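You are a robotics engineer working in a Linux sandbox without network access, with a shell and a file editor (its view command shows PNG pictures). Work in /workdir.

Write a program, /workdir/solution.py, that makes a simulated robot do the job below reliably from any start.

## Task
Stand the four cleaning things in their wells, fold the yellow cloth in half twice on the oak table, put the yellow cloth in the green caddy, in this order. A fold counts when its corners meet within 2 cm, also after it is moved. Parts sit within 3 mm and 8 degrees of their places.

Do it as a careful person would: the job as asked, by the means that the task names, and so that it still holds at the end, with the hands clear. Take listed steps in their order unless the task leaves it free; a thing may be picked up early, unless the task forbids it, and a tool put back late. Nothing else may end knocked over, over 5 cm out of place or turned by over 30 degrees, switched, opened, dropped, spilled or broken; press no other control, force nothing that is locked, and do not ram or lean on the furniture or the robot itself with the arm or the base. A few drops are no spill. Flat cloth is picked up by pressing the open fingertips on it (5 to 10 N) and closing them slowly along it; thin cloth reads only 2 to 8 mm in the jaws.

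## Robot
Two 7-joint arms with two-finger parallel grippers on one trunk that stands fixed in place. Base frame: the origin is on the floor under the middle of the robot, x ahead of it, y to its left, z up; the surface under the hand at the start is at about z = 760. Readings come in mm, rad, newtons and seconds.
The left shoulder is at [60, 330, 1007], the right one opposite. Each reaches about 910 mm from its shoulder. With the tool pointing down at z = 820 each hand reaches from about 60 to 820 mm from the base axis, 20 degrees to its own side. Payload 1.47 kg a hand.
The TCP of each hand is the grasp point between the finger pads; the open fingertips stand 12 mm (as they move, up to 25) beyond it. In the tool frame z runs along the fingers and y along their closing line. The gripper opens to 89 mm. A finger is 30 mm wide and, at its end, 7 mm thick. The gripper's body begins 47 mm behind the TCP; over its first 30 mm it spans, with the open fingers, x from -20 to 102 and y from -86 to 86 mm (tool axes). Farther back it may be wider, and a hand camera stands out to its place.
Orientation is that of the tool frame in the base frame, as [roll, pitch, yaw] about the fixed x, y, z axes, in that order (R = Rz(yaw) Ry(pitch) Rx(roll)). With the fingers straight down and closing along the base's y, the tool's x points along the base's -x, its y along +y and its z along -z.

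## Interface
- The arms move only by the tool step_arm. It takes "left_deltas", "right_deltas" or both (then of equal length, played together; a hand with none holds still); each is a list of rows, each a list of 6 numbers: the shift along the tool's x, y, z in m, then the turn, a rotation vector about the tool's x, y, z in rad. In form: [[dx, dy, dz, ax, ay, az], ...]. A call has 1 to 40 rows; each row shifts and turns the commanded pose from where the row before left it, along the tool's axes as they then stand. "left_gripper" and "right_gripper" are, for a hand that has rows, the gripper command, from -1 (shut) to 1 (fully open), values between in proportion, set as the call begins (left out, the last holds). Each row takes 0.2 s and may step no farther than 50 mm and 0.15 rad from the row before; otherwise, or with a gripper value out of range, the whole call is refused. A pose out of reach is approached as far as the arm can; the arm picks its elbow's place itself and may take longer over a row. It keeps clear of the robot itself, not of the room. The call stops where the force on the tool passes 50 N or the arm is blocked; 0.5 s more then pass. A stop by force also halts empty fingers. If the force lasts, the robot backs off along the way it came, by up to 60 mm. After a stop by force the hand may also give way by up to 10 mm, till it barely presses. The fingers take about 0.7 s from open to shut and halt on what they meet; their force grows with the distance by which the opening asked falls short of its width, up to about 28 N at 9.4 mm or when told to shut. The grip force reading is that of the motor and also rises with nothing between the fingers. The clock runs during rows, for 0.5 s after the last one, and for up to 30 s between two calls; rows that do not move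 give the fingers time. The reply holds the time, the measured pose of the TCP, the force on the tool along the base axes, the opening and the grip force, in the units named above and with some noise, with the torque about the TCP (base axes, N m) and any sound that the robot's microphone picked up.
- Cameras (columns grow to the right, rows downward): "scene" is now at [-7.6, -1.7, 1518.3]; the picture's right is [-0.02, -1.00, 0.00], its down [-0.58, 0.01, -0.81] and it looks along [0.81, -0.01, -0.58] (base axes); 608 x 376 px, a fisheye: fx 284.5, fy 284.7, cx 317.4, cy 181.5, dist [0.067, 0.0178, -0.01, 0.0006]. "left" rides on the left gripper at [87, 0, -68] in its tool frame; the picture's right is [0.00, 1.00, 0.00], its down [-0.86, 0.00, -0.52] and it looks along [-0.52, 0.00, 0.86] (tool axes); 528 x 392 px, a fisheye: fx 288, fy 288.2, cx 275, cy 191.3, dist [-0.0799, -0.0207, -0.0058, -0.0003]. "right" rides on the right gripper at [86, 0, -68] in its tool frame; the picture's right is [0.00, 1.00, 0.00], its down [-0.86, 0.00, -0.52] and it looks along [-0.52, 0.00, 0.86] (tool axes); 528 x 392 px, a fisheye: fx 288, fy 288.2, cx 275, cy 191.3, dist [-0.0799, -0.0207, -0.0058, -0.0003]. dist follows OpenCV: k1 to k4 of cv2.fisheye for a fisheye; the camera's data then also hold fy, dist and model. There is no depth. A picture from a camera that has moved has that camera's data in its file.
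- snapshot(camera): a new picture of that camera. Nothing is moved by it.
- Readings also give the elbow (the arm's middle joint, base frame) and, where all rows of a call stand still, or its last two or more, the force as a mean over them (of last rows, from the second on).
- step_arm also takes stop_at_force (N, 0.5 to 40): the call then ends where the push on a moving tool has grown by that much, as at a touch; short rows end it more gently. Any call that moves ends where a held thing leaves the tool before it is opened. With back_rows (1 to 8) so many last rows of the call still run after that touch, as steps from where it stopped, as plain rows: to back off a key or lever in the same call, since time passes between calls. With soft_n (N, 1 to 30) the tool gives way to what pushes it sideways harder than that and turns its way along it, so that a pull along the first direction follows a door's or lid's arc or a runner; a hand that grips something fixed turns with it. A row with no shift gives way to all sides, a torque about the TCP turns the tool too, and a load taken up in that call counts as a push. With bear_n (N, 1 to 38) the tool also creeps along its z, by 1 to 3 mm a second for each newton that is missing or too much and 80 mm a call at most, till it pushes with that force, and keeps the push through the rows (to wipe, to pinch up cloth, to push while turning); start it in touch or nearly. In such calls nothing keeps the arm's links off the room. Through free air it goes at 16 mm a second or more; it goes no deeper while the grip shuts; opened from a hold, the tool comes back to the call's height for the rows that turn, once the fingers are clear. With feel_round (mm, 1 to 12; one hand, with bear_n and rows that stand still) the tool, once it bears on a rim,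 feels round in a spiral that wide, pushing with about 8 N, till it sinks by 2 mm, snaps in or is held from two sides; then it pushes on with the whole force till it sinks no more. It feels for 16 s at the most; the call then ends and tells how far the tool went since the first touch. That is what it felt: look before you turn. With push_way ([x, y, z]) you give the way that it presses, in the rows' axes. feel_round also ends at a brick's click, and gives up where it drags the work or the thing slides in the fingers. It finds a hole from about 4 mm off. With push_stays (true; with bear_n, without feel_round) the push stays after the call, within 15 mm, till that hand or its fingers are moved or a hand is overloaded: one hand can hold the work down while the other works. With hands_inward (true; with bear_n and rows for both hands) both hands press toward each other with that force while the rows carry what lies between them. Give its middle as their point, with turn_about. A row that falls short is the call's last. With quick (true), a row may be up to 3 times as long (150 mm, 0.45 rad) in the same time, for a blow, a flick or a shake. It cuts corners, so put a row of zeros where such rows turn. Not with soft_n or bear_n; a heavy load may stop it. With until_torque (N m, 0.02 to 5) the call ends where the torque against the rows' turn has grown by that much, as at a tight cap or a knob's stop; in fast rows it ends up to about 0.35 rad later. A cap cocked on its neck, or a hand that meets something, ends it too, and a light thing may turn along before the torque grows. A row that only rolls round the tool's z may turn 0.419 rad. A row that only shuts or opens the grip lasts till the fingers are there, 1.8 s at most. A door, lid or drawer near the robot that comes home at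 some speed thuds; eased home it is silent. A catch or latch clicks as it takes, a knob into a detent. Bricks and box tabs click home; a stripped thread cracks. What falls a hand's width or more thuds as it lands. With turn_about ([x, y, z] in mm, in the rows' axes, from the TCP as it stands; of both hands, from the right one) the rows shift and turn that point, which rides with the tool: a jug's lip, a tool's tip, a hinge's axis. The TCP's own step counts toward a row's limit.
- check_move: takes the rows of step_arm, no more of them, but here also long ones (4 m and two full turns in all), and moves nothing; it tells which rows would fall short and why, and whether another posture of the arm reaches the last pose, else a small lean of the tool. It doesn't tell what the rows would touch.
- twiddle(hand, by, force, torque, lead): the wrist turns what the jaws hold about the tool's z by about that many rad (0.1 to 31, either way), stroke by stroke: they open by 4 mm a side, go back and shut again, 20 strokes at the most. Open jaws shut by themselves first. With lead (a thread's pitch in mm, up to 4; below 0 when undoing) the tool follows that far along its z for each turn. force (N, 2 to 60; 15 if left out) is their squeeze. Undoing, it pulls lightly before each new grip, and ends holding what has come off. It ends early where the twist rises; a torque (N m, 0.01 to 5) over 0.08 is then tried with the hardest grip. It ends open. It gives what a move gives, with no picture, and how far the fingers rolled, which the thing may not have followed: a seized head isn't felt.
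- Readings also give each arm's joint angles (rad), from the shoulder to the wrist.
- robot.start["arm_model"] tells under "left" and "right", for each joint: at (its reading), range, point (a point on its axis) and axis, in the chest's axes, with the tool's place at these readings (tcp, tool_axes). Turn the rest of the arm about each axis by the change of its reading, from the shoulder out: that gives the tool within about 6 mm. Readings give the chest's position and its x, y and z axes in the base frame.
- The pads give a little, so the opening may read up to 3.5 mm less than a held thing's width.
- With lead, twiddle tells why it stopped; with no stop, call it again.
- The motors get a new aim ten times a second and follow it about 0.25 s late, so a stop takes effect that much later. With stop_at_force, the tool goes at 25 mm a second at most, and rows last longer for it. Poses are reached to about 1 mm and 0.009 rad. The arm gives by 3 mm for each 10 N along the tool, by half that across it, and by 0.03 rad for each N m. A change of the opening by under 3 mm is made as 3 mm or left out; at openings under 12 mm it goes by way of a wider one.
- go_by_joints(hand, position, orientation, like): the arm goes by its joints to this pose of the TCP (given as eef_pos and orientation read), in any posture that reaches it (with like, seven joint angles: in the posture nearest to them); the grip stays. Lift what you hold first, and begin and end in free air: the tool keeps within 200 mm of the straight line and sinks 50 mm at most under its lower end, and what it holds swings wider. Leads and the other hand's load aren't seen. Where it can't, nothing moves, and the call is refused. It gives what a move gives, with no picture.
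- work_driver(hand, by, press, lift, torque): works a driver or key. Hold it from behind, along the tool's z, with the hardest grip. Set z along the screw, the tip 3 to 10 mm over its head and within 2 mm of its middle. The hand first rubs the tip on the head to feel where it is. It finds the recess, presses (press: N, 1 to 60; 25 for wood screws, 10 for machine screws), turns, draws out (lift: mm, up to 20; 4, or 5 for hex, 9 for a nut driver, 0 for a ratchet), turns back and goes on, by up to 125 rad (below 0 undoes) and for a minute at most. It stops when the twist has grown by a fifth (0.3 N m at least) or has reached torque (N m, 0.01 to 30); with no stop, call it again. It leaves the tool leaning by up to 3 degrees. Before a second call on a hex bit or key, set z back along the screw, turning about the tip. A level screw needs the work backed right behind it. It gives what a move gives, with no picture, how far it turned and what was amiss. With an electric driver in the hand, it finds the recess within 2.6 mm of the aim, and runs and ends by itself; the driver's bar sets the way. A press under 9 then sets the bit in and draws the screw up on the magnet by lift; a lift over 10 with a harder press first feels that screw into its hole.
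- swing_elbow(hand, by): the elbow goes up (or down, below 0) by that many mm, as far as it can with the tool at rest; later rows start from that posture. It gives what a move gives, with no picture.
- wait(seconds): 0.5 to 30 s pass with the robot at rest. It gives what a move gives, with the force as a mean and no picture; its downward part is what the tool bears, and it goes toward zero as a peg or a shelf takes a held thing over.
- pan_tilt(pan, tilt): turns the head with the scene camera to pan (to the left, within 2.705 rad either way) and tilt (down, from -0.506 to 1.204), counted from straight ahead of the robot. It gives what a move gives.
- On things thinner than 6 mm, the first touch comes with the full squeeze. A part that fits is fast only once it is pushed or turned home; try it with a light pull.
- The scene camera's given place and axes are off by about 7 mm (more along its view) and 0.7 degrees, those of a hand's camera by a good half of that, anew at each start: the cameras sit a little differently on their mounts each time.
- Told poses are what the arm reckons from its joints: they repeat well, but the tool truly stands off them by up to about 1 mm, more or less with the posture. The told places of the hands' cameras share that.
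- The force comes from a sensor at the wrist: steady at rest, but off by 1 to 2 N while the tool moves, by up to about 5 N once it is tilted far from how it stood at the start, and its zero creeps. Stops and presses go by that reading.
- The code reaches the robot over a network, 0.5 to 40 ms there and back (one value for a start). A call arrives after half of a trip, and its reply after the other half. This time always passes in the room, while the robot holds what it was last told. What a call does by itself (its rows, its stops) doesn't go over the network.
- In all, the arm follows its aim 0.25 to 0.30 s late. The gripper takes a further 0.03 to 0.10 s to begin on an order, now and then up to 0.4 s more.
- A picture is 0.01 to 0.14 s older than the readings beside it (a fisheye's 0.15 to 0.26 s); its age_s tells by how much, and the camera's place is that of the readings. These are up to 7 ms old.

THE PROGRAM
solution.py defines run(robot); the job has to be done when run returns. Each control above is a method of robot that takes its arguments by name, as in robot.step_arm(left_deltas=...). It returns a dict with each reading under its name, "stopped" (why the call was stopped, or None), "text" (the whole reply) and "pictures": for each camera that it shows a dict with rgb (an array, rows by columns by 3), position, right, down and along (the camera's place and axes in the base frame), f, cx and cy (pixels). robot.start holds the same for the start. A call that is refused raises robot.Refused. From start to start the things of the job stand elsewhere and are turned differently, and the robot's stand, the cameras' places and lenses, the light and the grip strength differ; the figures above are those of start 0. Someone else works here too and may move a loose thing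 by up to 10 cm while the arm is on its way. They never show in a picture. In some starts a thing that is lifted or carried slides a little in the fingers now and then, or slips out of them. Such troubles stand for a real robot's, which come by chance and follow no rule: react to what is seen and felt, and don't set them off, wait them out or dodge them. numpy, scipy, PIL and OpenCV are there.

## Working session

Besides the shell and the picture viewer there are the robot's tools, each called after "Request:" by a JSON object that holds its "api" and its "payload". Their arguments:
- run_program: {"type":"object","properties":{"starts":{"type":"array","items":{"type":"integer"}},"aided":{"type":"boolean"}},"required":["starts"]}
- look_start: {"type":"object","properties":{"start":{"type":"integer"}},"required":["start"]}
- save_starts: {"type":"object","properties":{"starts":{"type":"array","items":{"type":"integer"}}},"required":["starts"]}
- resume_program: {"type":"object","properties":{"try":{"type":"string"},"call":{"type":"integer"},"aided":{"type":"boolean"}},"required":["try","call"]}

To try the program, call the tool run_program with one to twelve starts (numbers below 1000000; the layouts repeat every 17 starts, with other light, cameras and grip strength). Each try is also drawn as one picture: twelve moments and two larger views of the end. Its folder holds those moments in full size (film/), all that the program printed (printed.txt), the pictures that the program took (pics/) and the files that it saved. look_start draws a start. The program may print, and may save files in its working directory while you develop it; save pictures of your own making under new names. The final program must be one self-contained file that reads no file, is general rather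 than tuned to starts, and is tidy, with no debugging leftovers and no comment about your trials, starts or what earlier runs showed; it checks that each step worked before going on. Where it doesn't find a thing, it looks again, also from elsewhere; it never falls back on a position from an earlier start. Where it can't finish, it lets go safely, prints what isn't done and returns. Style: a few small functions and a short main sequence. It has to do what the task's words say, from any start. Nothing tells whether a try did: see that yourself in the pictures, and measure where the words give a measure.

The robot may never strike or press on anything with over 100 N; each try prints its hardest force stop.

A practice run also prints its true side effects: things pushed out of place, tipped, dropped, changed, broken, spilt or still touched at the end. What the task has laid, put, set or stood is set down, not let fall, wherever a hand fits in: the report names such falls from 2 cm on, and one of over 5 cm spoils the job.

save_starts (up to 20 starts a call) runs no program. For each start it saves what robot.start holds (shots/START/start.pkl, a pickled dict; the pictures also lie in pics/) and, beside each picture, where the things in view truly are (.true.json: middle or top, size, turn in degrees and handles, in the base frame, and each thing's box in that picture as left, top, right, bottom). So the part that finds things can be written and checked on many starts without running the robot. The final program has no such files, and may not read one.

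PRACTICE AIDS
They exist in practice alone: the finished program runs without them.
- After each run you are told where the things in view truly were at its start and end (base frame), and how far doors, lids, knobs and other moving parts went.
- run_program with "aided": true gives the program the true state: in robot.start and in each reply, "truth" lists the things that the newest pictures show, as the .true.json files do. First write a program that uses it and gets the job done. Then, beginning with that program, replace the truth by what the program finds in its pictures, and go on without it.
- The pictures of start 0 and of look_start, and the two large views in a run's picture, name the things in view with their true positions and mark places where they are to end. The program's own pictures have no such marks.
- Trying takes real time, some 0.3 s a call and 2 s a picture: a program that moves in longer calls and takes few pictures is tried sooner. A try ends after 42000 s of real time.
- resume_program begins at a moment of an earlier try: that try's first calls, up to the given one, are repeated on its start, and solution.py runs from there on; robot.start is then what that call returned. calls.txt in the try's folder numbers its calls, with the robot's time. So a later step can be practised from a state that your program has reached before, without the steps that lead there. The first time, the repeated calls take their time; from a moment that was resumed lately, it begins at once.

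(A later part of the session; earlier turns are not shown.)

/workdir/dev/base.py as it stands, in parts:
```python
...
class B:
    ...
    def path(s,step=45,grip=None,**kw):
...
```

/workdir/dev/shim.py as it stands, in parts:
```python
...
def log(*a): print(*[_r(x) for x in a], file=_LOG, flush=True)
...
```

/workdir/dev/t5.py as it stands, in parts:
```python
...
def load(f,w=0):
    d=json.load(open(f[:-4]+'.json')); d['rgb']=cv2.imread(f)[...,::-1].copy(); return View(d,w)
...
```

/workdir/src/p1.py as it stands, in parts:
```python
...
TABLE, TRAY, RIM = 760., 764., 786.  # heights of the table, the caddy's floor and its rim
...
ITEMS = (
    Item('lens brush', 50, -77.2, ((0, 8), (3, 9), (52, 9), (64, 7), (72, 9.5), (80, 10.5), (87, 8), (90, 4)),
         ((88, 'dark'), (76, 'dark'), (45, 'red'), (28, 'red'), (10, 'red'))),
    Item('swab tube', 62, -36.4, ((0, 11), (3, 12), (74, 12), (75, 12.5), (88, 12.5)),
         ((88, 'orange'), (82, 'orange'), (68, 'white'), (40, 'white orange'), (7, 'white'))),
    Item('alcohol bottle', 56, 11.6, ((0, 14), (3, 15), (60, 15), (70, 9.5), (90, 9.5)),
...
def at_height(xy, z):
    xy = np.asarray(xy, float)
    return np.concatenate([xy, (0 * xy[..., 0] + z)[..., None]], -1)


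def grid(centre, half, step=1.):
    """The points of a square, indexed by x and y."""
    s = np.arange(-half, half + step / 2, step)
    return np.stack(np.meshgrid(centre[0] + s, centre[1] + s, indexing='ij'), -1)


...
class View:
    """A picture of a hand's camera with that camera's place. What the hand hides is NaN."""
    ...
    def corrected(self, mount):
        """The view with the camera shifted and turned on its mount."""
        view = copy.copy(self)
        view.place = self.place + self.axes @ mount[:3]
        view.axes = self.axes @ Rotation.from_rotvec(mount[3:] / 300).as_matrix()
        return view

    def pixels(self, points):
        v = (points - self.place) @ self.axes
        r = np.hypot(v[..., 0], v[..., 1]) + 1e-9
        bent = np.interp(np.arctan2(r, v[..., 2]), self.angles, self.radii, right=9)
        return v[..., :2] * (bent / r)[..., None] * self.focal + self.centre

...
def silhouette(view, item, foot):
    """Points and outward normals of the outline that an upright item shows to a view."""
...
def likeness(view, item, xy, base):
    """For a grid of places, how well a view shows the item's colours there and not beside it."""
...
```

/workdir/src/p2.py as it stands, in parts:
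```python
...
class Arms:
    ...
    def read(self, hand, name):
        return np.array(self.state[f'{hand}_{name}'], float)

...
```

Request:
{"api": "run_program", "payload": {"starts": [0,1,2,5,11,13,14,15], "aided": true}}

```text
start 0: the program ran to its end; ended at 162 s after 113 calls; force stops 0; side effects: none; picture: runs/027_start0/film.png
truly, at the start (base frame, mm): green caddy middle [556.0, 246.0, 773.0], turned -87.0 degrees; screen spray middle [718.0, 230.0, 818.0], turned 180.0 degrees; alcohol bottle middle [601.0, 478.0, 805.0], turned -126.0 degrees; swab tube middle [761.0, 455.0, 804.0], turned 131.0 degrees; lens brush middle [615.0, 419.0, 805.0], turned -114.0 degrees; yellow cloth middle [586.0, -190.0, 775.0], its own corners [[614.0, -122.0, 767.0], [551.0, -170.0, 761.0], [543.0, -313.0, 761.0], [700.0, -167.0, 762.0]], 27% lying open; green caddy top [557.0, 217.0, 764.0], turned -87.0 degrees; fan tester switch middle [755.0, 58.0, 788.0], turned to -9.0 degrees (shut -9.0, open 9.0); fan tester middle [791.0, 50.0, 776.0], turned -90.0 degrees; mains connector middle [765.0, 173.0, 767.0], turned 0.0 degrees; fan tester battery middle [832.0, 50.0, 771.0], turned -90.0 degrees
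truly, at the end (base frame, mm): green caddy middle [552.0, 246.0, 773.0], turned -85.0 degrees; screen spray middle [718.0, 230.0, 818.0], turned 180.0 degrees; alcohol bottle middle [555.0, 340.0, 809.0], turned -141.0 degrees; swab tube middle [507.0, 337.0, 808.0], turned 123.0 degrees; lens brush middle [466.0, 333.0, 809.0], turned -34.0 degrees; yellow cloth middle [586.0, -190.0, 775.0], its own corners [[614.0, -122.0, 767.0], [551.0, -170.0, 761.0], [543.0, -313.0, 761.0], [700.0, -167.0, 762.0]], 27% lying open; green caddy top [555.0, 217.0, 764.0], turned -85.0 degrees; mains connector middle [765.0, 173.0, 767.0], turned 0.0 degrees; load switch middle [879.0, 181.0, 818.0], turned to -9.0 degrees (shut -9.0, open 9.0); current dial middle [877.0, 123.0, 825.0], turned to -0.0 degrees (shut 0.0, open 240.0); fan tester switch middle [755.0, 58.0, 788.0], turned to -9.0 degrees (shut -9.0, open 9.0); fan tester middle [791.0, 50.0, 776.0], turned -90.0 degrees; load tester middle [914.0, 150.0, 789.0], turned -90.0 degrees; fan tester battery middle [832.0, 50.0, 771.0], turned -90.0 degrees; mains lead middle [929.0, 392.0, 778.0]; dust brush middle [1035.0, 171.0, 764.0], turned -86.0 degrees
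truly, parts that move: fan tester switch turns from -9 (shut) to 9 (open) degrees: -9 at the start, -9 to -9 on the way, -9 at the end; load switch turns from -9 (shut) to 9 (open) degrees: -9 at the start, -9 to -9 on the way, -9 at the end; current dial turns from 0 (shut) to 240 (open) degrees: -0 at the start, -0 to -0 on the way, -0 at the end; power block switch turns from -9 (shut) to 9 (open) degrees: -9 at the start, -9 to -9 on the way, -9 at the end

start 1: the program ran to its end; ended at 82 s after 65 calls; force stops 0; side effects: none; picture: runs/027_start1/film.png
truly, at the start (base frame, mm): green caddy middle [561.0, 137.0, 773.0], turned 74.0 degrees; screen spray middle [745.0, 388.0, 818.0], turned -130.0 degrees; alcohol bottle middle [471.0, 366.0, 805.0], turned 39.0 degrees; swab tube middle [521.0, 478.0, 804.0], turned 45.0 degrees; lens brush middle [592.0, 329.0, 805.0], turned -108.0 degrees; yellow cloth middle [640.0, -189.0, 777.0], its own corners [[630.0, -119.0, 775.0], [603.0, -195.0, 761.0], [634.0, -328.0, 761.0], [720.0, -107.0, 761.0]], 31% lying open; green caddy top [569.0, 165.0, 764.0], turned 74.0 degrees; fan tester switch middle [755.0, 58.0, 788.0], turned to -9.0 degrees (shut -9.0, open 9.0); fan tester middle [791.0, 50.0, 776.0], turned -90.0 degrees
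truly, at the end (base frame, mm): green caddy middle [561.0, 137.0, 773.0], turned 74.0 degrees; screen spray middle [745.0, 388.0, 818.0], turned -130.0 degrees; alcohol bottle middle [471.0, 366.0, 805.0], turned 39.0 degrees; swab tube middle [521.0, 478.0, 804.0], turned 45.0 degrees; lens brush middle [609.0, 24.0, 809.0], turned -137.0 degrees; yellow cloth middle [640.0, -189.0, 777.0], its own corners [[630.0, -119.0, 775.0], [603.0, -195.0, 761.0], [634.0, -328.0, 761.0], [720.0, -107.0, 761.0]], 31% lying open; green caddy top [569.0, 165.0, 764.0], turned 74.0 degrees; cover screw middle [615.0, -638.0, 799.0], turned -94.0 degrees; cover screw middle [655.0, -641.0, 799.0], turned -94.0 degrees; mains connector middle [765.0, 173.0, 767.0], turned 0.0 degrees; cross screwdriver middle [505.0, -730.0, 775.0], turned -88.0 degrees; mains lead middle [929.0, 392.0, 778.0]; brick cover middle [630.0, -715.0, 797.0], turned -94.0 degrees
truly, parts that move: fan tester switch turns from -9 (shut) to 9 (open) degrees: -9 at the start, -9 to -9 on the way, -9 at the end; current dial turns from 0 (shut) to 240 (open) degrees: -0 at the start, -0 to -0 on the way, -0 at the end; load switch turns from -9 (shut) to 9 (open) degrees: -9 at the start, -9 to -9 on the way, -9 at the end

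start 2: the program ran to its end; ended at 144 s after 96 calls; force stops 2, the hardest at 65 N; side effects: none; picture: runs/027_start2/film.png
truly, at the start (base frame, mm): green caddy middle [591.0, 18.0, 773.0], turned -105.0 degrees; screen spray middle [544.0, 333.0, 818.0], turned 149.0 degrees; alcohol bottle middle [539.0, 224.0, 805.0], turned -149.0 degrees; swab tube middle [726.0, 286.0, 804.0], turned 84.0 degrees; lens brush middle [788.0, 270.0, 805.0], turned -53.0 degrees; yellow cloth middle [547.0, -363.0, 775.0], its own corners [[544.0, -278.0, 767.0], [511.0, -359.0, 761.0], [529.0, -490.0, 761.0], [638.0, -295.0, 761.0]], 29% lying open; green caddy top [584.0, -10.0, 764.0], turned -105.0 degrees
truly, at the end (base frame, mm): green caddy middle [592.0, 22.0, 773.0], turned -105.0 degrees; screen spray middle [544.0, 333.0, 818.0], turned 149.0 degrees; alcohol bottle middle [539.0, 224.0, 805.0], turned -149.0 degrees; swab tube middle [726.0, 286.0, 804.0], turned 84.0 degrees; lens brush middle [541.0, 133.0, 809.0], turned -97.0 degrees; yellow cloth middle [547.0, -363.0, 775.0], its own corners [[544.0, -278.0, 767.0], [511.0, -359.0, 761.0], [529.0, -490.0, 761.0], [638.0, -295.0, 761.0]], 29% lying open; green caddy top [584.0, -6.0, 764.0], turned -105.0 degrees; mains lead middle [929.0, 242.0, 778.0]; mains connector middle [765.0, 23.0, 767.0], turned 0.0 degrees; load tester middle [914.0, 0.0, 789.0], turned -90.0 degrees; fan tester switch middle [755.0, -92.0, 788.0], turned to -9.0 degrees (shut -9.0, open 9.0); mains plug middle [1125.0, 240.0, 813.0], turned -90.0 degrees; fan tester middle [790.0, -100.0, 776.0], turned -90.0 degrees; dust brush middle [1035.0, 21.0, 764.0], turned -86.0 degrees
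truly, parts that move: fan tester switch turns from -9 (shut) to 9 (open) degrees: -9 at the start, -9 to -9 on the way, -9 at the end; load switch turns from -9 (shut) to 9 (open) degrees: -9 at the start, -9 to -9 on the way, -9 at the end; current dial turns from 0 (shut) to 240 (open) degrees: -0 at the start, -0 to -0 on the way, -0 at the end; power block switch turns from -9 (shut) to 9 (open) degrees: -9 at the start, -9 to -9 on the way, -9 at the end

start 5: the program ran to its end; ended at 160 s after 99 calls; force stops 0; side effects: none; picture: runs/027_start5/film.png
truly, at the start (base frame, mm): green caddy middle [532.0, 247.0, 773.0], turned -172.0 degrees; screen spray middle [577.0, 442.0, 818.0], turned 170.0 degrees; alcohol bottle middle [724.0, 472.0, 805.0], turned -3.0 degrees; swab tube middle [482.0, 467.0, 804.0], turned 84.0 degrees; lens brush middle [716.0, 394.0, 805.0], turned -84.0 degrees; yellow cloth middle [547.0, -99.0, 777.0], its own corners [[581.0, -36.0, 768.0], [516.0, -81.0, 761.0], [515.0, -222.0, 761.0], [649.0, -79.0, 762.0]], 25% lying open; green caddy top [503.0, 243.0, 764.0], turned -172.0 degrees; fan tester switch middle [705.0, 58.0, 788.0], turned to -9.0 degrees (shut -9.0, open 9.0); fan tester middle [741.0, 50.0, 776.0], turned -90.0 degrees; mains connector middle [715.0, 173.0, 767.0], turned 0.0 degrees; fan tester battery middle [782.0, 50.0, 771.0], turned -90.0 degrees; current dial middle [827.0, 123.0, 825.0], turned to -0.0 degrees (shut 0.0, open 240.0)
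truly, at the end (base frame, mm): green caddy middle [530.0, 249.0, 773.0], turned -172.0 degrees; screen spray middle [577.0, 442.0, 818.0], turned 170.0 degrees; alcohol bottle middle [624.0, 250.0, 809.0], turned -92.0 degrees; swab tube middle [619.0, 299.0, 808.0], turned -116.0 degrees; lens brush middle [613.0, 339.0, 809.0], turned -37.0 degrees; yellow cloth middle [547.0, -99.0, 777.0], its own corners [[581.0, -36.0, 768.0], [516.0, -81.0, 761.0], [515.0, -222.0, 761.0], [649.0, -79.0, 762.0]], 25% lying open; green caddy top [501.0, 245.0, 764.0], turned -172.0 degrees; mains lead middle [879.0, 392.0, 778.0]; mains connector middle [715.0, 173.0, 767.0], turned 0.0 degrees; cover screw middle [565.0, -638.0, 799.0], turned -94.0 degrees; cover screw middle [605.0, -641.0, 799.0], turned -94.0 degrees; cross screwdriver middle [455.0, -730.0, 775.0], turned -88.0 degrees; parts dish middle [715.0, -490.0, 770.0], turned -90.0 degrees; brick cover middle [580.0, -715.0, 797.0], turned -94.0 degrees; current dial middle [827.0, 123.0, 825.0], turned to -0.0 degrees (shut 0.0, open 240.0); fan tester switch middle [705.0, 58.0, 788.0], turned to -9.0 degrees (shut -9.0, open 9.0)
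truly, parts that move: fan tester switch turns from -9 (shut) to 9 (open) degrees: -9 at the start, -9 to -9 on the way, -9 at the end; current dial turns from 0 (shut) to 240 (open) degrees: -0 at the start, -0 to -0 on the way, -0 at the end; load switch turns from -9 (shut) to 9 (open) degrees: -9 at the start, -9 to -9 on the way, -9 at the end; power block switch turns from -9 (shut) to 9 (open) degrees: -9 at the start, -9 to -9 on the way, -9 at the end

start 11: the program ran to its end; ended at 135 s after 98 calls; force stops 0; side effects: none; picture: runs/027_start11/film.png
truly, at the start (base frame, mm): green caddy middle [575.0, 162.0, 773.0], turned 114.0 degrees; screen spray middle [506.0, 408.0, 818.0], turned -118.0 degrees; alcohol bottle middle [600.0, 359.0, 805.0], turned -151.0 degrees; swab tube middle [781.0, 446.0, 804.0], turned 82.0 degrees; lens brush middle [683.0, 392.0, 805.0], turned -90.0 degrees; yellow cloth middle [594.0, -161.0, 776.0], its own corners [[600.0, -96.0, 771.0], [562.0, -157.0, 761.0], [595.0, -280.0, 761.0], [678.0, -93.0, 761.0]], 25% lying open; green caddy top [563.0, 188.0, 764.0], turned 114.0 degrees
truly, at the end (base frame, mm): green caddy middle [575.0, 161.0, 773.0], turned 114.0 degrees; screen spray middle [506.0, 408.0, 818.0], turned -118.0 degrees; alcohol bottle middle [604.0, 70.0, 809.0], turned -129.0 degrees; swab tube middle [647.0, 90.0, 808.0], turned 94.0 degrees; lens brush middle [685.0, 106.0, 809.0], turned -120.0 degrees; yellow cloth middle [594.0, -161.0, 776.0], its own corners [[600.0, -96.0, 771.0], [562.0, -157.0, 761.0], [595.0, -280.0, 761.0], [678.0, -93.0, 761.0]], 25% lying open; green caddy top [563.0, 187.0, 764.0], turned 114.0 degrees; cover screw middle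 [615.0, -688.0, 799.0], turned -94.0 degrees; cover screw middle [655.0, -691.0, 799.0], turned -94.0 degrees
truly, parts that move: fan tester switch turns from -9 (shut) to 9 (open) degrees: -9 at the start, -9 to -9 on the way, -9 at the end; current dial turns from 0 (shut) to 240 (open) degrees: -0 at the start, -0 to -0 on the way, -0 at the end; load switch turns from -9 (shut) to 9 (open) degrees: -9 at the start, -9 to -9 on the way, -9 at the end; power block switch turns from -9 (shut) to 9 (open) degrees: -9 at the start, -9 to -9 on the way, -9 at the end

start 13: the program ran to its end; ended at 92 s after 66 calls; force stops 0; side effects: none; picture: runs/027_start13/film.png
truly, at the start (base frame, mm): green caddy middle [546.0, 8.0, 773.0], turned -89.0 degrees; screen spray middle [439.0, 278.0, 818.0], turned 171.0 degrees; alcohol bottle middle [774.0, 129.0, 805.0], turned 175.0 degrees; swab tube middle [584.0, 246.0, 804.0], turned 39.0 degrees; lens brush middle [687.0, 153.0, 805.0], turned -61.0 degrees; yellow cloth middle [590.0, -317.0, 776.0], its own corners [[612.0, -248.0, 761.0], [553.0, -302.0, 761.0], [550.0, -438.0, 761.0], [698.0, -287.0, 761.0]], 27% lying open; green caddy top [546.0, -21.0, 764.0], turned -89.0 degrees; fan tester switch middle [705.0, -92.0, 788.0], turned to -9.0 degrees (shut -9.0, open 9.0); fan tester middle [740.0, -100.0, 776.0], turned -90.0 degrees; mains connector middle [715.0, 23.0, 767.0], turned 0.0 degrees; fan tester battery middle [782.0, -100.0, 771.0], turned -90.0 degrees
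truly, at the end (base frame, mm): green caddy middle [546.0, 8.0, 773.0], turned -89.0 degrees; screen spray middle [439.0, 278.0, 818.0], turned 171.0 degrees; alcohol bottle middle [774.0, 129.0, 805.0], turned 175.0 degrees; swab tube middle [584.0, 246.0, 804.0], turned 39.0 degrees; lens brush middle [467.0, 100.0, 809.0], turned -75.0 degrees; yellow cloth middle [590.0, -317.0, 776.0], its own corners [[612.0, -248.0, 761.0], [553.0, -302.0, 761.0], [550.0, -438.0, 761.0], [698.0, -287.0, 761.0]], 27% lying open; green caddy top [547.0, -21.0, 764.0], turned -89.0 degrees; mains connector middle [715.0, 23.0, 767.0], turned 0.0 degrees; mains lead middle [879.0, 242.0, 778.0]; fan tester switch middle [705.0, -92.0, 788.0], turned to -9.0 degrees (shut -9.0, open 9.0); load tester middle [864.0, 0.0, 789.0], turned -90.0 degrees; fan tester middle [740.0, -100.0, 776.0], turned -90.0 degrees
truly, parts that move: fan tester switch turns from -9 (shut) to 9 (open) degrees: -9 at the start, -9 to -9 on the way, -9 at the end; load switch turns from -9 (shut) to 9 (open) degrees: -9 at the start, -9 to -9 on the way, -9 at the end; current dial turns from 0 (shut) to 240 (open) degrees: -0 at the start, -0 to -0 on the way, -0 at the end

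start 14: the program ran to its end; ended at 59 s after 37 calls; force stops 0; side effects: cc brush is still touched; picture: runs/027_start14/film.png
truly, at the start (base frame, mm): green caddy middle [554.0, 6.0, 773.0], turned 180.0 degrees; screen spray middle [444.0, 238.0, 818.0], turned 29.0 degrees; alcohol bottle middle [561.0, 195.0, 805.0], turned -46.0 degrees; swab tube middle [701.0, 206.0, 804.0], turned 26.0 degrees; lens brush middle [645.0, 172.0, 805.0], turned -75.0 degrees; yellow cloth middle [550.0, -303.0, 774.0], its own corners [[583.0, -238.0, 767.0], [514.0, -280.0, 761.0], [488.0, -410.0, 761.0], [656.0, -278.0, 761.0]], 28% lying open; green caddy top [525.0, 6.0, 764.0], turned 180.0 degrees; fan tester switch middle [705.0, -142.0, 788.0], turned to -9.0 degrees (shut -9.0, open 9.0)
truly, at the end (base frame, mm): green caddy middle [552.0, 11.0, 773.0], turned -178.0 degrees; screen spray middle [444.0, 238.0, 818.0], turned 29.0 degrees; alcohol bottle middle [561.0, 195.0, 805.0], turned -46.0 degrees; swab tube middle [701.0, 206.0, 804.0], turned 26.0 degrees; lens brush middle [651.0, 88.0, 827.0], turned -105.0 degrees; yellow cloth middle [550.0, -303.0, 774.0], its own corners [[583.0, -238.0, 767.0], [514.0, -280.0, 761.0], [488.0, -410.0, 761.0], [656.0, -278.0, 761.0]], 28% lying open; green caddy top [523.0, 10.0, 764.0], turned -178.0 degrees; mains connector middle [715.0, -27.0, 767.0], turned 0.0 degrees; fan tester switch middle [705.0, -142.0, 788.0], turned to -9.0 degrees (shut -9.0, open 9.0); current dial middle [827.0, -77.0, 825.0], turned to -0.0 degrees (shut 0.0, open 240.0); load tester middle [864.0, -50.0, 789.0], turned -90.0 degrees; fan tester middle [740.0, -150.0, 776.0], turned -90.0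 degrees; mains lead middle [879.0, 192.0, 778.0]; dust brush middle [985.0, -29.0, 764.0], turned -86.0 degrees
truly, parts that move: fan tester switch turns from -9 (shut) to 9 (open) degrees: -9 at the start, -9 to -9 on the way, -9 at the end; load switch turns from -9 (shut) to 9 (open) degrees: -9 at the start, -9 to -9 on the way, -9 at the end; current dial turns from 0 (shut) to 240 (open) degrees: -0 at the start, -0 to -0 on the way, -0 at the end

start 15: the program ran to its end; ended at 187 s after 143 calls; force stops 0; side effects: none; picture: runs/027_start15/film.png
truly, at the start (base frame, mm): green caddy middle [571.0, 46.0, 773.0], turned -87.0 degrees; screen spray middle [623.0, 341.0, 818.0], turned 77.0 degrees; alcohol bottle middle [567.0, 255.0, 805.0], turned 153.0 degrees; swab tube middle [761.0, 267.0, 804.0], turned -140.0 degrees; lens brush middle [802.0, 322.0, 805.0], turned -115.0 degrees; yellow cloth middle [579.0, -235.0, 776.0], its own corners [[555.0, -160.0, 761.0], [535.0, -248.0, 761.0], [624.0, -363.0, 761.0], [650.0, -136.0, 761.0]], 29% lying open; green caddy top [573.0, 17.0, 764.0], turned -87.0 degrees; fan tester switch middle [755.0, -42.0, 788.0], turned to -9.0 degrees (shut -9.0, open 9.0); fan tester middle [790.0, -50.0, 776.0], turned -90.0 degrees
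truly, at the end (base frame, mm): green caddy middle [572.0, 46.0, 773.0], turned -87.0 degrees; screen spray middle [623.0, 341.0, 818.0], turned 77.0 degrees; alcohol bottle middle [578.0, 141.0, 809.0], turned -124.0 degrees; swab tube middle [530.0, 138.0, 808.0], turned -132.0 degrees; lens brush middle [489.0, 136.0, 809.0], turned -165.0 degrees; yellow cloth middle [579.0, -235.0, 776.0], its own corners [[555.0, -160.0, 761.0], [535.0, -248.0, 761.0], [624.0, -363.0, 761.0], [650.0, -136.0, 761.0]], 29% lying open; green caddy top [573.0, 17.0, 764.0], turned -87.0 degrees; mains lead middle [929.0, 292.0, 778.0]; mains connector middle [765.0, 73.0, 767.0], turned 0.0 degrees; load tester middle [914.0, 50.0, 789.0], turned -90.0 degrees; fan tester middle [790.0, -50.0, 776.0], turned -90.0 degrees; cover screw middle [615.0, -738.0, 799.0], turned -94.0 degrees
truly, parts that move: fan tester switch turns from -9 (shut) to 9 (open) degrees: -9 at the start, -9 to -9 on the way, -9 at the end; load switch turns from -9 (shut) to 9 (open) degrees: -9 at the start, -9 to -9 on the way, -9 at the end; current dial turns from 0 (shut) to 240 (open) degrees: -0 at the start, -0 to -0 on the way, -0 at the end; power block switch turns from -9 (shut) to 9 (open) degrees: -9 at the start, -9 to -9 on the way, -9 at the end
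```

```bash
cd /workdir; for s in 0 2 14; do echo "== $s"; cut -c1-330 runs/027_start$s/log.txt; done; for s in 1 5 11 13 15; do echo "== $s"; grep -E "XX|EXC|!|END" runs/027_start$s/log.txt | cut -c1-260; done
```

```text
== 0
fit_mount -> [1.11, -1.24, 3.03, 0.93, -1.5, 2.26] c 21 t 20.9
fit_mount -> [0.05, -2.91, -4.97, 0.21, -0.4, -0.45] c 21 t 20.9
find_caddy -> [[554.1, 244.6], 4.76] T [556.0, 246.0] 4.76 c 21 t 20.9
find_item lens brush -> [613.6, 418.0, 760.0] T [615.0, 419.0, 805.0] 0 c 21 t 20.9
find_item swab tube -> [757.8, 452.0, 760.0] T [761.0, 455.0, 804.0] 0 c 21 t 20.9
find_item alcohol bottle -> [599.4, 475.8, 760.0] T [601.0, 478.0, 805.0] 0 c 21 t 20.9
find_item screen spray -> [715.6, 229.6, 760.0] T [718.0, 230.0, 818.0] 0 c 21 t 20.9
find_item lens brush -> [614.2, 418.4, 760.0] T [615.0, 419.0, 805.0] 0 c 25 t 35.2
pick_item lens brush -> 0 T [615.0, 418.0, 936.0] 1 c 28 t 40.0
find_caddy -> [[553.7, 243.9], 4.75] T [556.0, 246.0] 4.76 c 31 t 43.8
find_caddy -> [[553.4, 243.7], 4.75] T [556.0, 246.0] 4.76 c 34 t 46.8
   ! call 36 ['stop_at_force'] stopped in row 8 (left hand): the force on the tool changed by as much as was asked; the commanded pose now li l[472.6, 334.4, 813.0] F[-0.1, 0.1, 0.1] w17.6 
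insert_item lens brush -> None T [473.0, 335.0, 809.0] 0 c 38 t 53.5
find_item swab tube -> None T [761.0, 455.0, 804.0] 0 c 41 t 56.7
find_item swab tube -> None T [761.0, 455.0, 804.0] 0 c 44 t 59.9
find_item swab tube -> None T [761.0, 455.0, 804.0] 0 c 47 t 62.6
find_item swab tube -> None T [761.0, 455.0, 804.0] 0 c 50 t 65.2
find_item swab tube -> [758.4, 453.2, 760.0] T [761.0, 455.0, 804.0] 0 c 53 t 68.9
find_item swab tube -> [761.8, 454.8, 760.0] T [761.0, 455.0, 804.0] 0 c 56 t 72.2
pick_item swab tube -> 0.15 T [761.0, 454.0, 935.0] 0 c 59 t 78.3
find_caddy -> [[554.4, 243.3], 4.76] T [556.0, 245.0] 4.76 c 62 t 81.9
find_caddy -> [[553.7, 243.2], 4.76] T [556.0, 245.0] 4.76 c 65 t 85.0
   ! call 67 ['stop_at_force'] stopped in row 4 (left hand): the force on the tool changed by as much as was asked; the commanded pose now li l[512.4, 335.8, 846.4] F[0.0, 0.1, -0.2] w23.6 
   ! call 68 ['bear_n', 'feel_round', 'push_way']  l[508.6, 337.1, 820.8] F[1.0, -0.2, 2.3] w23.6 t: 107.3
left_eef_pos: [508.6, 337.1, 820.8]
left_orientation: [-3.14, -0.145, 0.014]
left_contact_force: [1.0, -0.2, 2.3]
left_mean force: [-1.07, 0.01, 7.34]
left_torque: [-0.03, 0.08, 0.0]
left_grip_width: 23.6
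left_gripper_force: 27.6
left_joint angles: [-
insert_item swab tube -> None T [507.0, 337.0, 808.0] 0 c 70 t 110.2
find_item alcohol bottle -> [601.4, 477.2, 760.0] T [601.0, 478.0, 805.0] 0 c 73 t 112.8
pick_item alcohol bottle -> 0 T [600.0, 477.0, 934.0] 0 c 76 t 117.4
find_caddy -> [[550.7, 244.6], 4.79] T [552.0, 246.0] 4.8 c 79 t 119.9
find_caddy -> [[551.2, 244.0], 4.79] T [552.0, 246.0] 4.8 c 82 t 123.0
   ! call 84 ['stop_at_force'] stopped in row 8 (left hand): the force on the tool changed by as much as was asked; the commanded pose now li l[555.1, 339.7, 820.4] F[0.0, 0.3, -0.1] w29.5 
insert_item alcohol bottle -> None T [555.0, 340.0, 809.0] 0 c 86 t 129.6
find_item screen spray -> None T [718.0, 230.0, 818.0] 0 c 89 t 132.4
find_item screen spray -> [714.0, 230.6, 760.0] T [718.0, 230.0, 818.0] 0 c 92 t 135.9
find_item screen spray -> None T [718.0, 230.0, 818.0] 0 c 95 t 139.7
find_item screen spray -> [713.4, 231.0, 760.0] T [718.0, 230.0, 818.0] 0 c 98 t 143.1
find_item screen spray -> None T [718.0, 230.0, 818.0] 0 c 101 t 146.9
find_item screen spray -> [713.0, 231.0, 760.0] T [718.0, 230.0, 818.0] 0 c 104 t 150.3
find_item screen spray -> None T [718.0, 230.0, 818.0] 0 c 107 t 154.1
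find_item screen spray -> [714.0, 230.4, 760.0] T [718.0, 230.0, 818.0] 0 c 110 t 157.7
find_item screen spray -> None T [718.0, 230.0, 818.0] 0 c 113 t 162.1
XX pick_item Failed('it was not seen standing still') line [484] l[714.3, 231.3, 915.2] F[-0.1, 0.0, -0.3] w56.0 r[420.0, -420.1, 1050.7] F[0.1, 0.1, 0.0] w0.0 T [718.0, 230.0, 818.0] 0 c 113
EXC ['File "solution.py", line 579, in _body', 'File "solution.py", line 564, in g', 'File "solution.py", line 484, in pick_item', '<run_path>.Failed: it was not seen standing still']
END t 162.1 wall 492
== 2
fit_mount -> [1.8, -1.17, -5.69, 1.08, -1.07, -1.45] c 21 t 21.9
fit_mount -> [1.52, 0.17, -0.28, -2.53, 1.29, -0.8] c 21 t 21.9
find_caddy -> [[591.5, 17.3], 4.46] T [591.0, 18.0] 4.45 c 21 t 21.9
find_item lens brush -> [789.8, 268.4, 760.0] T [788.0, 270.0, 805.0] 0 c 21 t 21.9
find_item swab tube -> [726.0, 284.8, 760.0] T [726.0, 286.0, 804.0] 0 c 21 t 21.9
find_item alcohol bottle -> [539.4, 224.4, 760.0] T [539.0, 224.0, 805.0] 0 c 21 t 21.9
find_item screen spray -> [545.2, 331.6, 760.0] T [544.0, 333.0, 818.0] 0 c 21 t 21.9
find_item lens brush -> None T [788.0, 270.0, 805.0] 0 c 25 t 38.1
find_item lens brush -> None T [788.0, 270.0, 805.0] 0 c 28 t 41.7
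find_item lens brush -> None T [788.0, 270.0, 805.0] 0 c 31 t 45.1
find_item lens brush -> None T [788.0, 270.0, 805.0] 0 c 34 t 47.8
find_item lens brush -> [789.0, 268.0, 760.0] T [788.0, 270.0, 805.0] 0 c 37 t 52.3
find_item lens brush -> None T [788.0, 270.0, 805.0] 0 c 40 t 55.5
find_item lens brush -> None T [788.0, 270.0, 805.0] 0 c 43 t 59.8
find_item lens brush -> None T [788.0, 270.0, 805.0] 0 c 46 t 63.2
find_item lens brush -> None T [788.0, 270.0, 805.0] 0 c 49 t 66.1
find_item lens brush -> [788.6, 267.8, 760.0] T [788.0, 270.0, 805.0] 0 c 52 t 70.8
find_item lens brush -> [786.0, 268.6, 760.0] T [788.0, 270.0, 805.0] 0 c 55 t 74.0
pick_item lens brush -> 0.15 T [784.0, 271.0, 932.0] 0 c 58 t 79.6
find_caddy -> [[590.9, 17.4], 4.45] T [591.0, 18.0] 4.45 c 61 t 83.2
find_caddy -> [[590.7, 17.2], 4.45] T [591.0, 18.0] 4.45 c 64 t 87.1
   ! call 66 ['stop_at_force'] stopped in row 3 (left hand): the force on the tool changed by as much as was asked; the commanded pose now li l[540.4, 128.6, 836.6] F[0.5, -0.7, 0.8] w17.9 
   ! call 67 ['bear_n', 'feel_round', 'push_way'] stopped in row 3 (left hand): the force on the tool passed its limit at 65 N (the readings are from after the  l[540.5, 133.3, 813.4] F[-0.1, -0.3, 3.9] w17.9 t: 108.7
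left_eef_pos: [540.5, 133.3, 813.4]
left_orientation: [-3.14, -0.152, -0.841]
left_contact_force: [-0.1, -0.3, 3.9]
left_mean force: [-0.24, -0.34, 8.11]
left_torque: [0.12, 0.15, -0.01]
left_grip_width: 17.9
left_gripper_force: 27.9
left_joint angles
   ! call 68 [] stopped in row 1 (left hand): the force on the tool passed its limit at 50 N (the readings are from after the  l[539.0, 133.6, 813.2] F[0.3, -0.3, 0.9] w27.7 
insert_item lens brush -> None T [541.0, 133.0, 809.0] 0 c 69 t 111.6
find_item swab tube -> None T [726.0, 286.0, 804.0] 0 c 72 t 114.8
find_item swab tube -> [725.4, 284.6, 760.0] T [726.0, 286.0, 804.0] 0 c 75 t 118.2
find_item swab tube -> None T [726.0, 286.0, 804.0] 0 c 78 t 122.4
find_item swab tube -> [725.6, 284.6, 760.0] T [726.0, 286.0, 804.0] 0 c 81 t 125.5
find_item swab tube -> None T [726.0, 286.0, 804.0] 0 c 84 t 129.1
find_item swab tube -> [725.2, 285.2, 760.0] T [726.0, 286.0, 804.0] 0 c 87 t 132.5
find_item swab tube -> None T [726.0, 286.0, 804.0] 0 c 90 t 136.0
find_item swab tube -> [725.0, 285.2, 760.0] T [726.0, 286.0, 804.0] 0 c 93 t 140.0
find_item swab tube -> None T [726.0, 286.0, 804.0] 0 c 96 t 144.0
XX pick_item Failed('it was not seen standing still') line [484] l[725.0, 285.7, 917.2] F[0.1, 0.2, 0.2] w44.5 r[421.1, -420.4, 1050.3] F[-0.1, 0.5, -0.5] w0.0 T [726.0, 286.0, 804.0] 0 c 96
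EXC ['File "solution.py", line 579, in _body', 'File "solution.py", line 564, in g', 'File "solution.py", line 484, in pick_item', '<run_path>.Failed: it was not seen standing still']
END t 144.0 wall 418
== 14
fit_mount -> [3.07, 7.69, 0.58, -0.27, 0.97, -1.47] c 21 t 21.8
fit_mount -> [7.72, 1.51, 6.01, -0.58, 0.47, -1.65] c 21 t 21.8
find_caddy -> [[554.4, 9.3], 3.13] T [554.0, 6.0] 3.14 c 21 t 21.8
find_item lens brush -> [646.2, 173.0, 760.0] T [645.0, 172.0, 805.0] 0 c 21 t 21.8
find_item swab tube -> [701.0, 208.4, 760.0] T [701.0, 206.0, 804.0] 0 c 21 t 21.8
find_item alcohol bottle -> [562.6, 196.8, 760.0] T [561.0, 195.0, 805.0] 0 c 21 t 21.8
find_item screen spray -> [446.6, 238.8, 760.0] T [444.0, 238.0, 818.0] 0 c 21 t 21.8
find_item lens brush -> [646.0, 172.8, 760.0] T [645.0, 172.0, 805.0] 0 c 25 t 36.2
pick_item lens brush -> 0 T [645.0, 173.0, 934.0] 0 c 28 t 41.7
find_caddy -> [[555.0, 7.6], 3.14] T [554.0, 6.0] 3.14 c 31 t 45.1
find_caddy -> [[554.4, 7.7], 3.14] T [554.0, 6.0] 3.14 c 34 t 48.0
   ! call 36 ['stop_at_force'] stopped in row 4 (left hand): the force on the tool changed by as much as was asked; the commanded pose now li l[648.6, 84.6, 835.2] F[-0.2, -0.1, 0.5] w17.9 
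   ! call 37 ['bear_n', 'feel_round', 'push_way'] stopped in row 3 (left hand): it sank and bears again, or is held from two sides; the commanded pose is now th l[648.6, 89.2, 828.4] F[0.2, 0.3, -0.4] w17.5 t: 59.0
left_eef_pos: [648.6, 89.2, 828.4]
left_orientation: [3.142, 0.007, -0.391]
left_contact_force: [0.2, 0.3, -0.4]
left_mean force: [-0.2, -0.83, 7.59]
left_torque: [0.03, -0.04, 0.01]
left_grip_width: 17.5
left_gripper_force: 28.3
left_joint angles: [0.
XX insert_item Failed('it does not go into its well') line [514] l[648.6, 89.2, 828.4] F[0.2, 0.3, -0.4] w17.5 r[419.9, -419.8, 1048.7] F[0.0, 0.4, 0.3] w0.0 T [651.0, 88.0, 827.0] 13 c 37
EXC ['File "solution.py", line 579, in _body', 'File "solution.py", line 564, in g', 'File "solution.py", line 514, in insert_item', '<run_path>.Failed: it does not go into its well']
END t 59.0 wall 174
== 1
   ! call 36 ['stop_at_force'] stopped in row 8 (left hand): the force on the tool changed by as much as was asked; the commanded pose now li l[609.6, 25.1, 812.6] F[0.1, -0.1, 1.2] w18.0 
XX pick_item Failed('it was not seen standing still') line [484] l[521.1, 475.2, 914.2] F[-0.1, -0.1, 0.1] w43.9 r[419.4, -419.9, 1049.8] F[0.1, 0.0, 0.0] w0.0 T [521.0, 478.0, 804.0] 0 c 65
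EXC ['File "solution.py", line 579, in _body', 'File "solution.py", line 564, in g', 'File "solution.py", line 484, in pick_item', '<run_path>.Failed: it was not seen standing still']
END t 82.2 wall 243
== 5
   ! call 36 ['stop_at_force'] stopped in row 8 (left hand): the force on the tool changed by as much as was asked; the commanded pose now li l[614.1, 337.2, 813.7] F[0.0, -0.2, 0.2] w18.0 
   ! call 52 ['stop_at_force'] stopped in row 4 (left hand): the force on the tool changed by as much as was asked; the commanded pose now li l[618.4, 297.9, 847.8] F[-0.2, -0.5, -0.2] w23.6 
   ! call 53 ['bear_n', 'feel_round', 'push_way'] stopped in row 3 (left hand): it sank and bears again, or is held from two sides; the commanded pose is now th l[619.3, 293.2, 825.6] F[0.2, -0.5, -0.1] w23.6 t: 85.7
   ! call 69 ['stop_at_force'] stopped in row 4 (left hand): the force on the tool changed by as much as was asked; the commanded pose now li l[621.5, 248.2, 840.9] F[0.2, -0.4, -0.7] w29.4 
   ! call 70 ['bear_n', 'feel_round', 'push_way']  l[625.0, 249.3, 817.6] F[-0.1, 0.2, 7.2] w29.4 t: 125.7
XX pick_item Failed('it was not seen standing still') line [484] l[572.6, 441.6, 915.7] F[0.3, -0.4, -0.1] w56.1 r[419.1, -419.5, 1048.0] F[-0.3, -0.3, -0.4] w0.0 T [577.0, 442.0, 818.0] 0 c 99
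EXC ['File "solution.py", line 579, in _body', 'File "solution.py", line 564, in g', 'File "solution.py", line 484, in pick_item', '<run_path>.Failed: it was not seen standing still']
END t 159.5 wall 482
== 11
   ! call 36 ['stop_at_force'] stopped in row 8 (left hand): the force on the tool changed by as much as was asked; the commanded pose now li l[685.1, 107.3, 814.9] F[0.2, 0.2, 0.2] w17.6 
   ! call 52 ['stop_at_force'] stopped in row 4 (left hand): the force on the tool changed by as much as was asked; the commanded pose now li l[648.3, 90.5, 848.3] F[0.0, 0.5, 1.0] w23.9 
   ! call 53 ['bear_n', 'feel_round', 'push_way'] stopped in row 3 (left hand): it sank and bears again, or is held from two sides; the commanded pose is now th l[648.6, 91.0, 826.0] F[0.0, 0.8, 1.3] w23.5 t: 84.5
   ! call 69 ['stop_at_force'] stopped in row 8 (left hand): the force on the tool changed by as much as was asked; the commanded pose now li l[604.4, 70.1, 819.7] F[0.2, 0.3, 0.4] w29.6 
XX pick_item Failed('it was not seen standing still') line [484] l[504.6, 407.5, 915.9] F[0.6, 0.2, 0.2] w56.1 r[419.9, -419.6, 1049.2] F[0.1, 0.2, -0.1] w0.0 T [506.0, 408.0, 818.0] 0 c 98
EXC ['File "solution.py", line 579, in _body', 'File "solution.py", line 564, in g', 'File "solution.py", line 484, in pick_item', '<run_path>.Failed: it was not seen standing still']
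END t 134.7 wall 404
== 13
   ! call 37 ['stop_at_force'] stopped in row 8 (left hand): the force on the tool changed by as much as was asked; the commanded pose now li l[467.2, 99.9, 814.5] F[0.0, -0.1, 0.4] w18.2 
XX pick_item Failed('it was not seen standing still') line [484] l[583.9, 247.2, 914.3] F[0.1, 0.1, 0.0] w44.6 r[420.4, -419.4, 1049.9] F[0.2, 0.0, 0.0] w0.0 T [584.0, 246.0, 804.0] 0 c 66
EXC ['File "solution.py", line 579, in _body', 'File "solution.py", line 564, in g', 'File "solution.py", line 484, in pick_item', '<run_path>.Failed: it was not seen standing still']
END t 92.2 wall 277
== 15
   ! call 66 ['stop_at_force'] stopped in row 8 (left hand): the force on the tool changed by as much as was asked; the commanded pose now li l[489.1, 135.1, 812.7] F[-0.2, 0.0, 0.4] w18.0 
   ! call 97 ['stop_at_force'] stopped in row 3 (left hand): the force on the tool changed by as much as was asked; the commanded pose now li l[531.1, 137.6, 848.9] F[0.2, -0.2, -0.5] w24.1 
   ! call 98 ['bear_n', 'feel_round', 'push_way'] stopped in row 3 (left hand): it sank and bears again, or is held from two sides; the commanded pose is now th l[532.9, 137.9, 826.9] F[0.1, 0.1, -0.1] w24.1 t: 131.0
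   ! call 114 ['stop_at_force'] stopped in row 8 (left hand): the force on the tool changed by as much as was asked; the commanded pose now li l[578.2, 141.1, 820.3] F[0.3, -0.2, 0.1] w29.5 
XX pick_item Failed('it was not seen standing still') line [484] l[621.2, 343.3, 915.1] F[0.1, -0.1, -0.1] w55.4 r[420.2, -419.6, 1049.1] F[0.2, 0.3, 0.1] w0.0 T [623.0, 341.0, 818.0] 0 c 143
EXC ['File "solution.py", line 579, in _body', 'File "solution.py", line 564, in g', 'File "solution.py", line 484, in pick_item', '<run_path>.Failed: it was not seen standing still']
END t 186.5 wall 537
```

```bash
cd /workdir && cat > dev/off.py <<'E'
import sys,glob,json,re,os; sys.path.insert(0,'/workdir')
exec(''.join(open(f).read() for f in sorted(glob.glob('/workdir/src/p?.py'))))
R=lambda x:None if x is None else np.round(x,1).tolist()
def pics(folder,mounts=None):
    P=json.load(open(folder+'/pics.json')); F=[f for f in sorted(glob.glob(folder+'/pics/*.png')) if not os.path.basename(f).startswith('000')]
    M=mounts or [np.array(json.loads(m)) for m in re.findall(r'fit_mount -> (\[.*?\])',open(folder+'/log.txt').read())]
    for p,f in zip(P,F[len(F)-len(P):]):
        d=json.load(open(f[:-4]+'.json')); d['rgb']=cv2.imread(f)[...,::-1].copy(); p['raw']=View(d,p['state'][p['cam']+'_grip_width']); p['file']=f; p['rgb']=d['rgb']
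        p['view']=p['raw'].corrected(M[BOTH.index(p['cam'])]) if M else p['raw']
    return P
def crop(p,centre,r=110,z=2,pts=(),gain=1.6,text=''):
    im=cv2.resize(np.uint8(np.clip(p['rgb']*gain,0,255)),None,fx=z,fy=z,interpolation=cv2.INTER_CUBIC)
    for Q in pts:
        for q in p['view'].pixels(Q): cv2.circle(im,tuple((q*z+(z-1)/2+.5).astype(int)),0,(0,255,255),-1)
    u=np.clip(p['view'].pixels(np.array(centre,float)),0,[527,391]); u=(u*z).astype(int); im=cv2.copyMakeBorder(im,r*z,r*z,r*z,r*z,0)[u[1]:u[1]+2*r*z,u[0]:u[0]+2*r*z].copy()
    cv2.putText(im,text,(3,14),0,.5,(255,255,0)); return im
def sheet(ims,cols,out='v/a.png'):
    ims=ims+[0*ims[0]]*(-len(ims)%cols); cv2.imwrite(out,np.vstack([np.hstack(ims[i:i+cols]) for i in range(0,len(ims),cols)])[...,::-1])
def nearest_item(p):
    q=np.array(p['state']['left_eef_pos']); return min(ITEMS,key=lambda i:norm(np.array(p['truth'][i.name]['centre'])[:2]-q[:2]))
E
cat > dev/t10.py <<'E'
exec(open('/workdir/dev/off.py').read())
ims={i:[] for i in ITEMS}
for s in (0,1,2,5,11,13,14,15):
    seen=set()
    for p in pics(f'runs/027_start{s}'):
        if p['where'][-1]=='pick_item':
            it=nearest_item(p)
            if it in seen: continue
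            seen.add(it); c=np.array(p['truth'][it.name]['centre']); f=at_height(c[:2],TABLE)
            ims[it].append(crop(p,c,62,2,[silhouette(p['view'],it,f)[0][::2]],text='%d %.2f'%(s,likeness(p['view'],it,grid(c,10,2),TABLE).max())))
sheet([x for i in ITEMS for x in (ims[i]+[0*ims[i][0]]*6)[:6]],6)
E
python dev/t10.py
```

```text
(no output)
```

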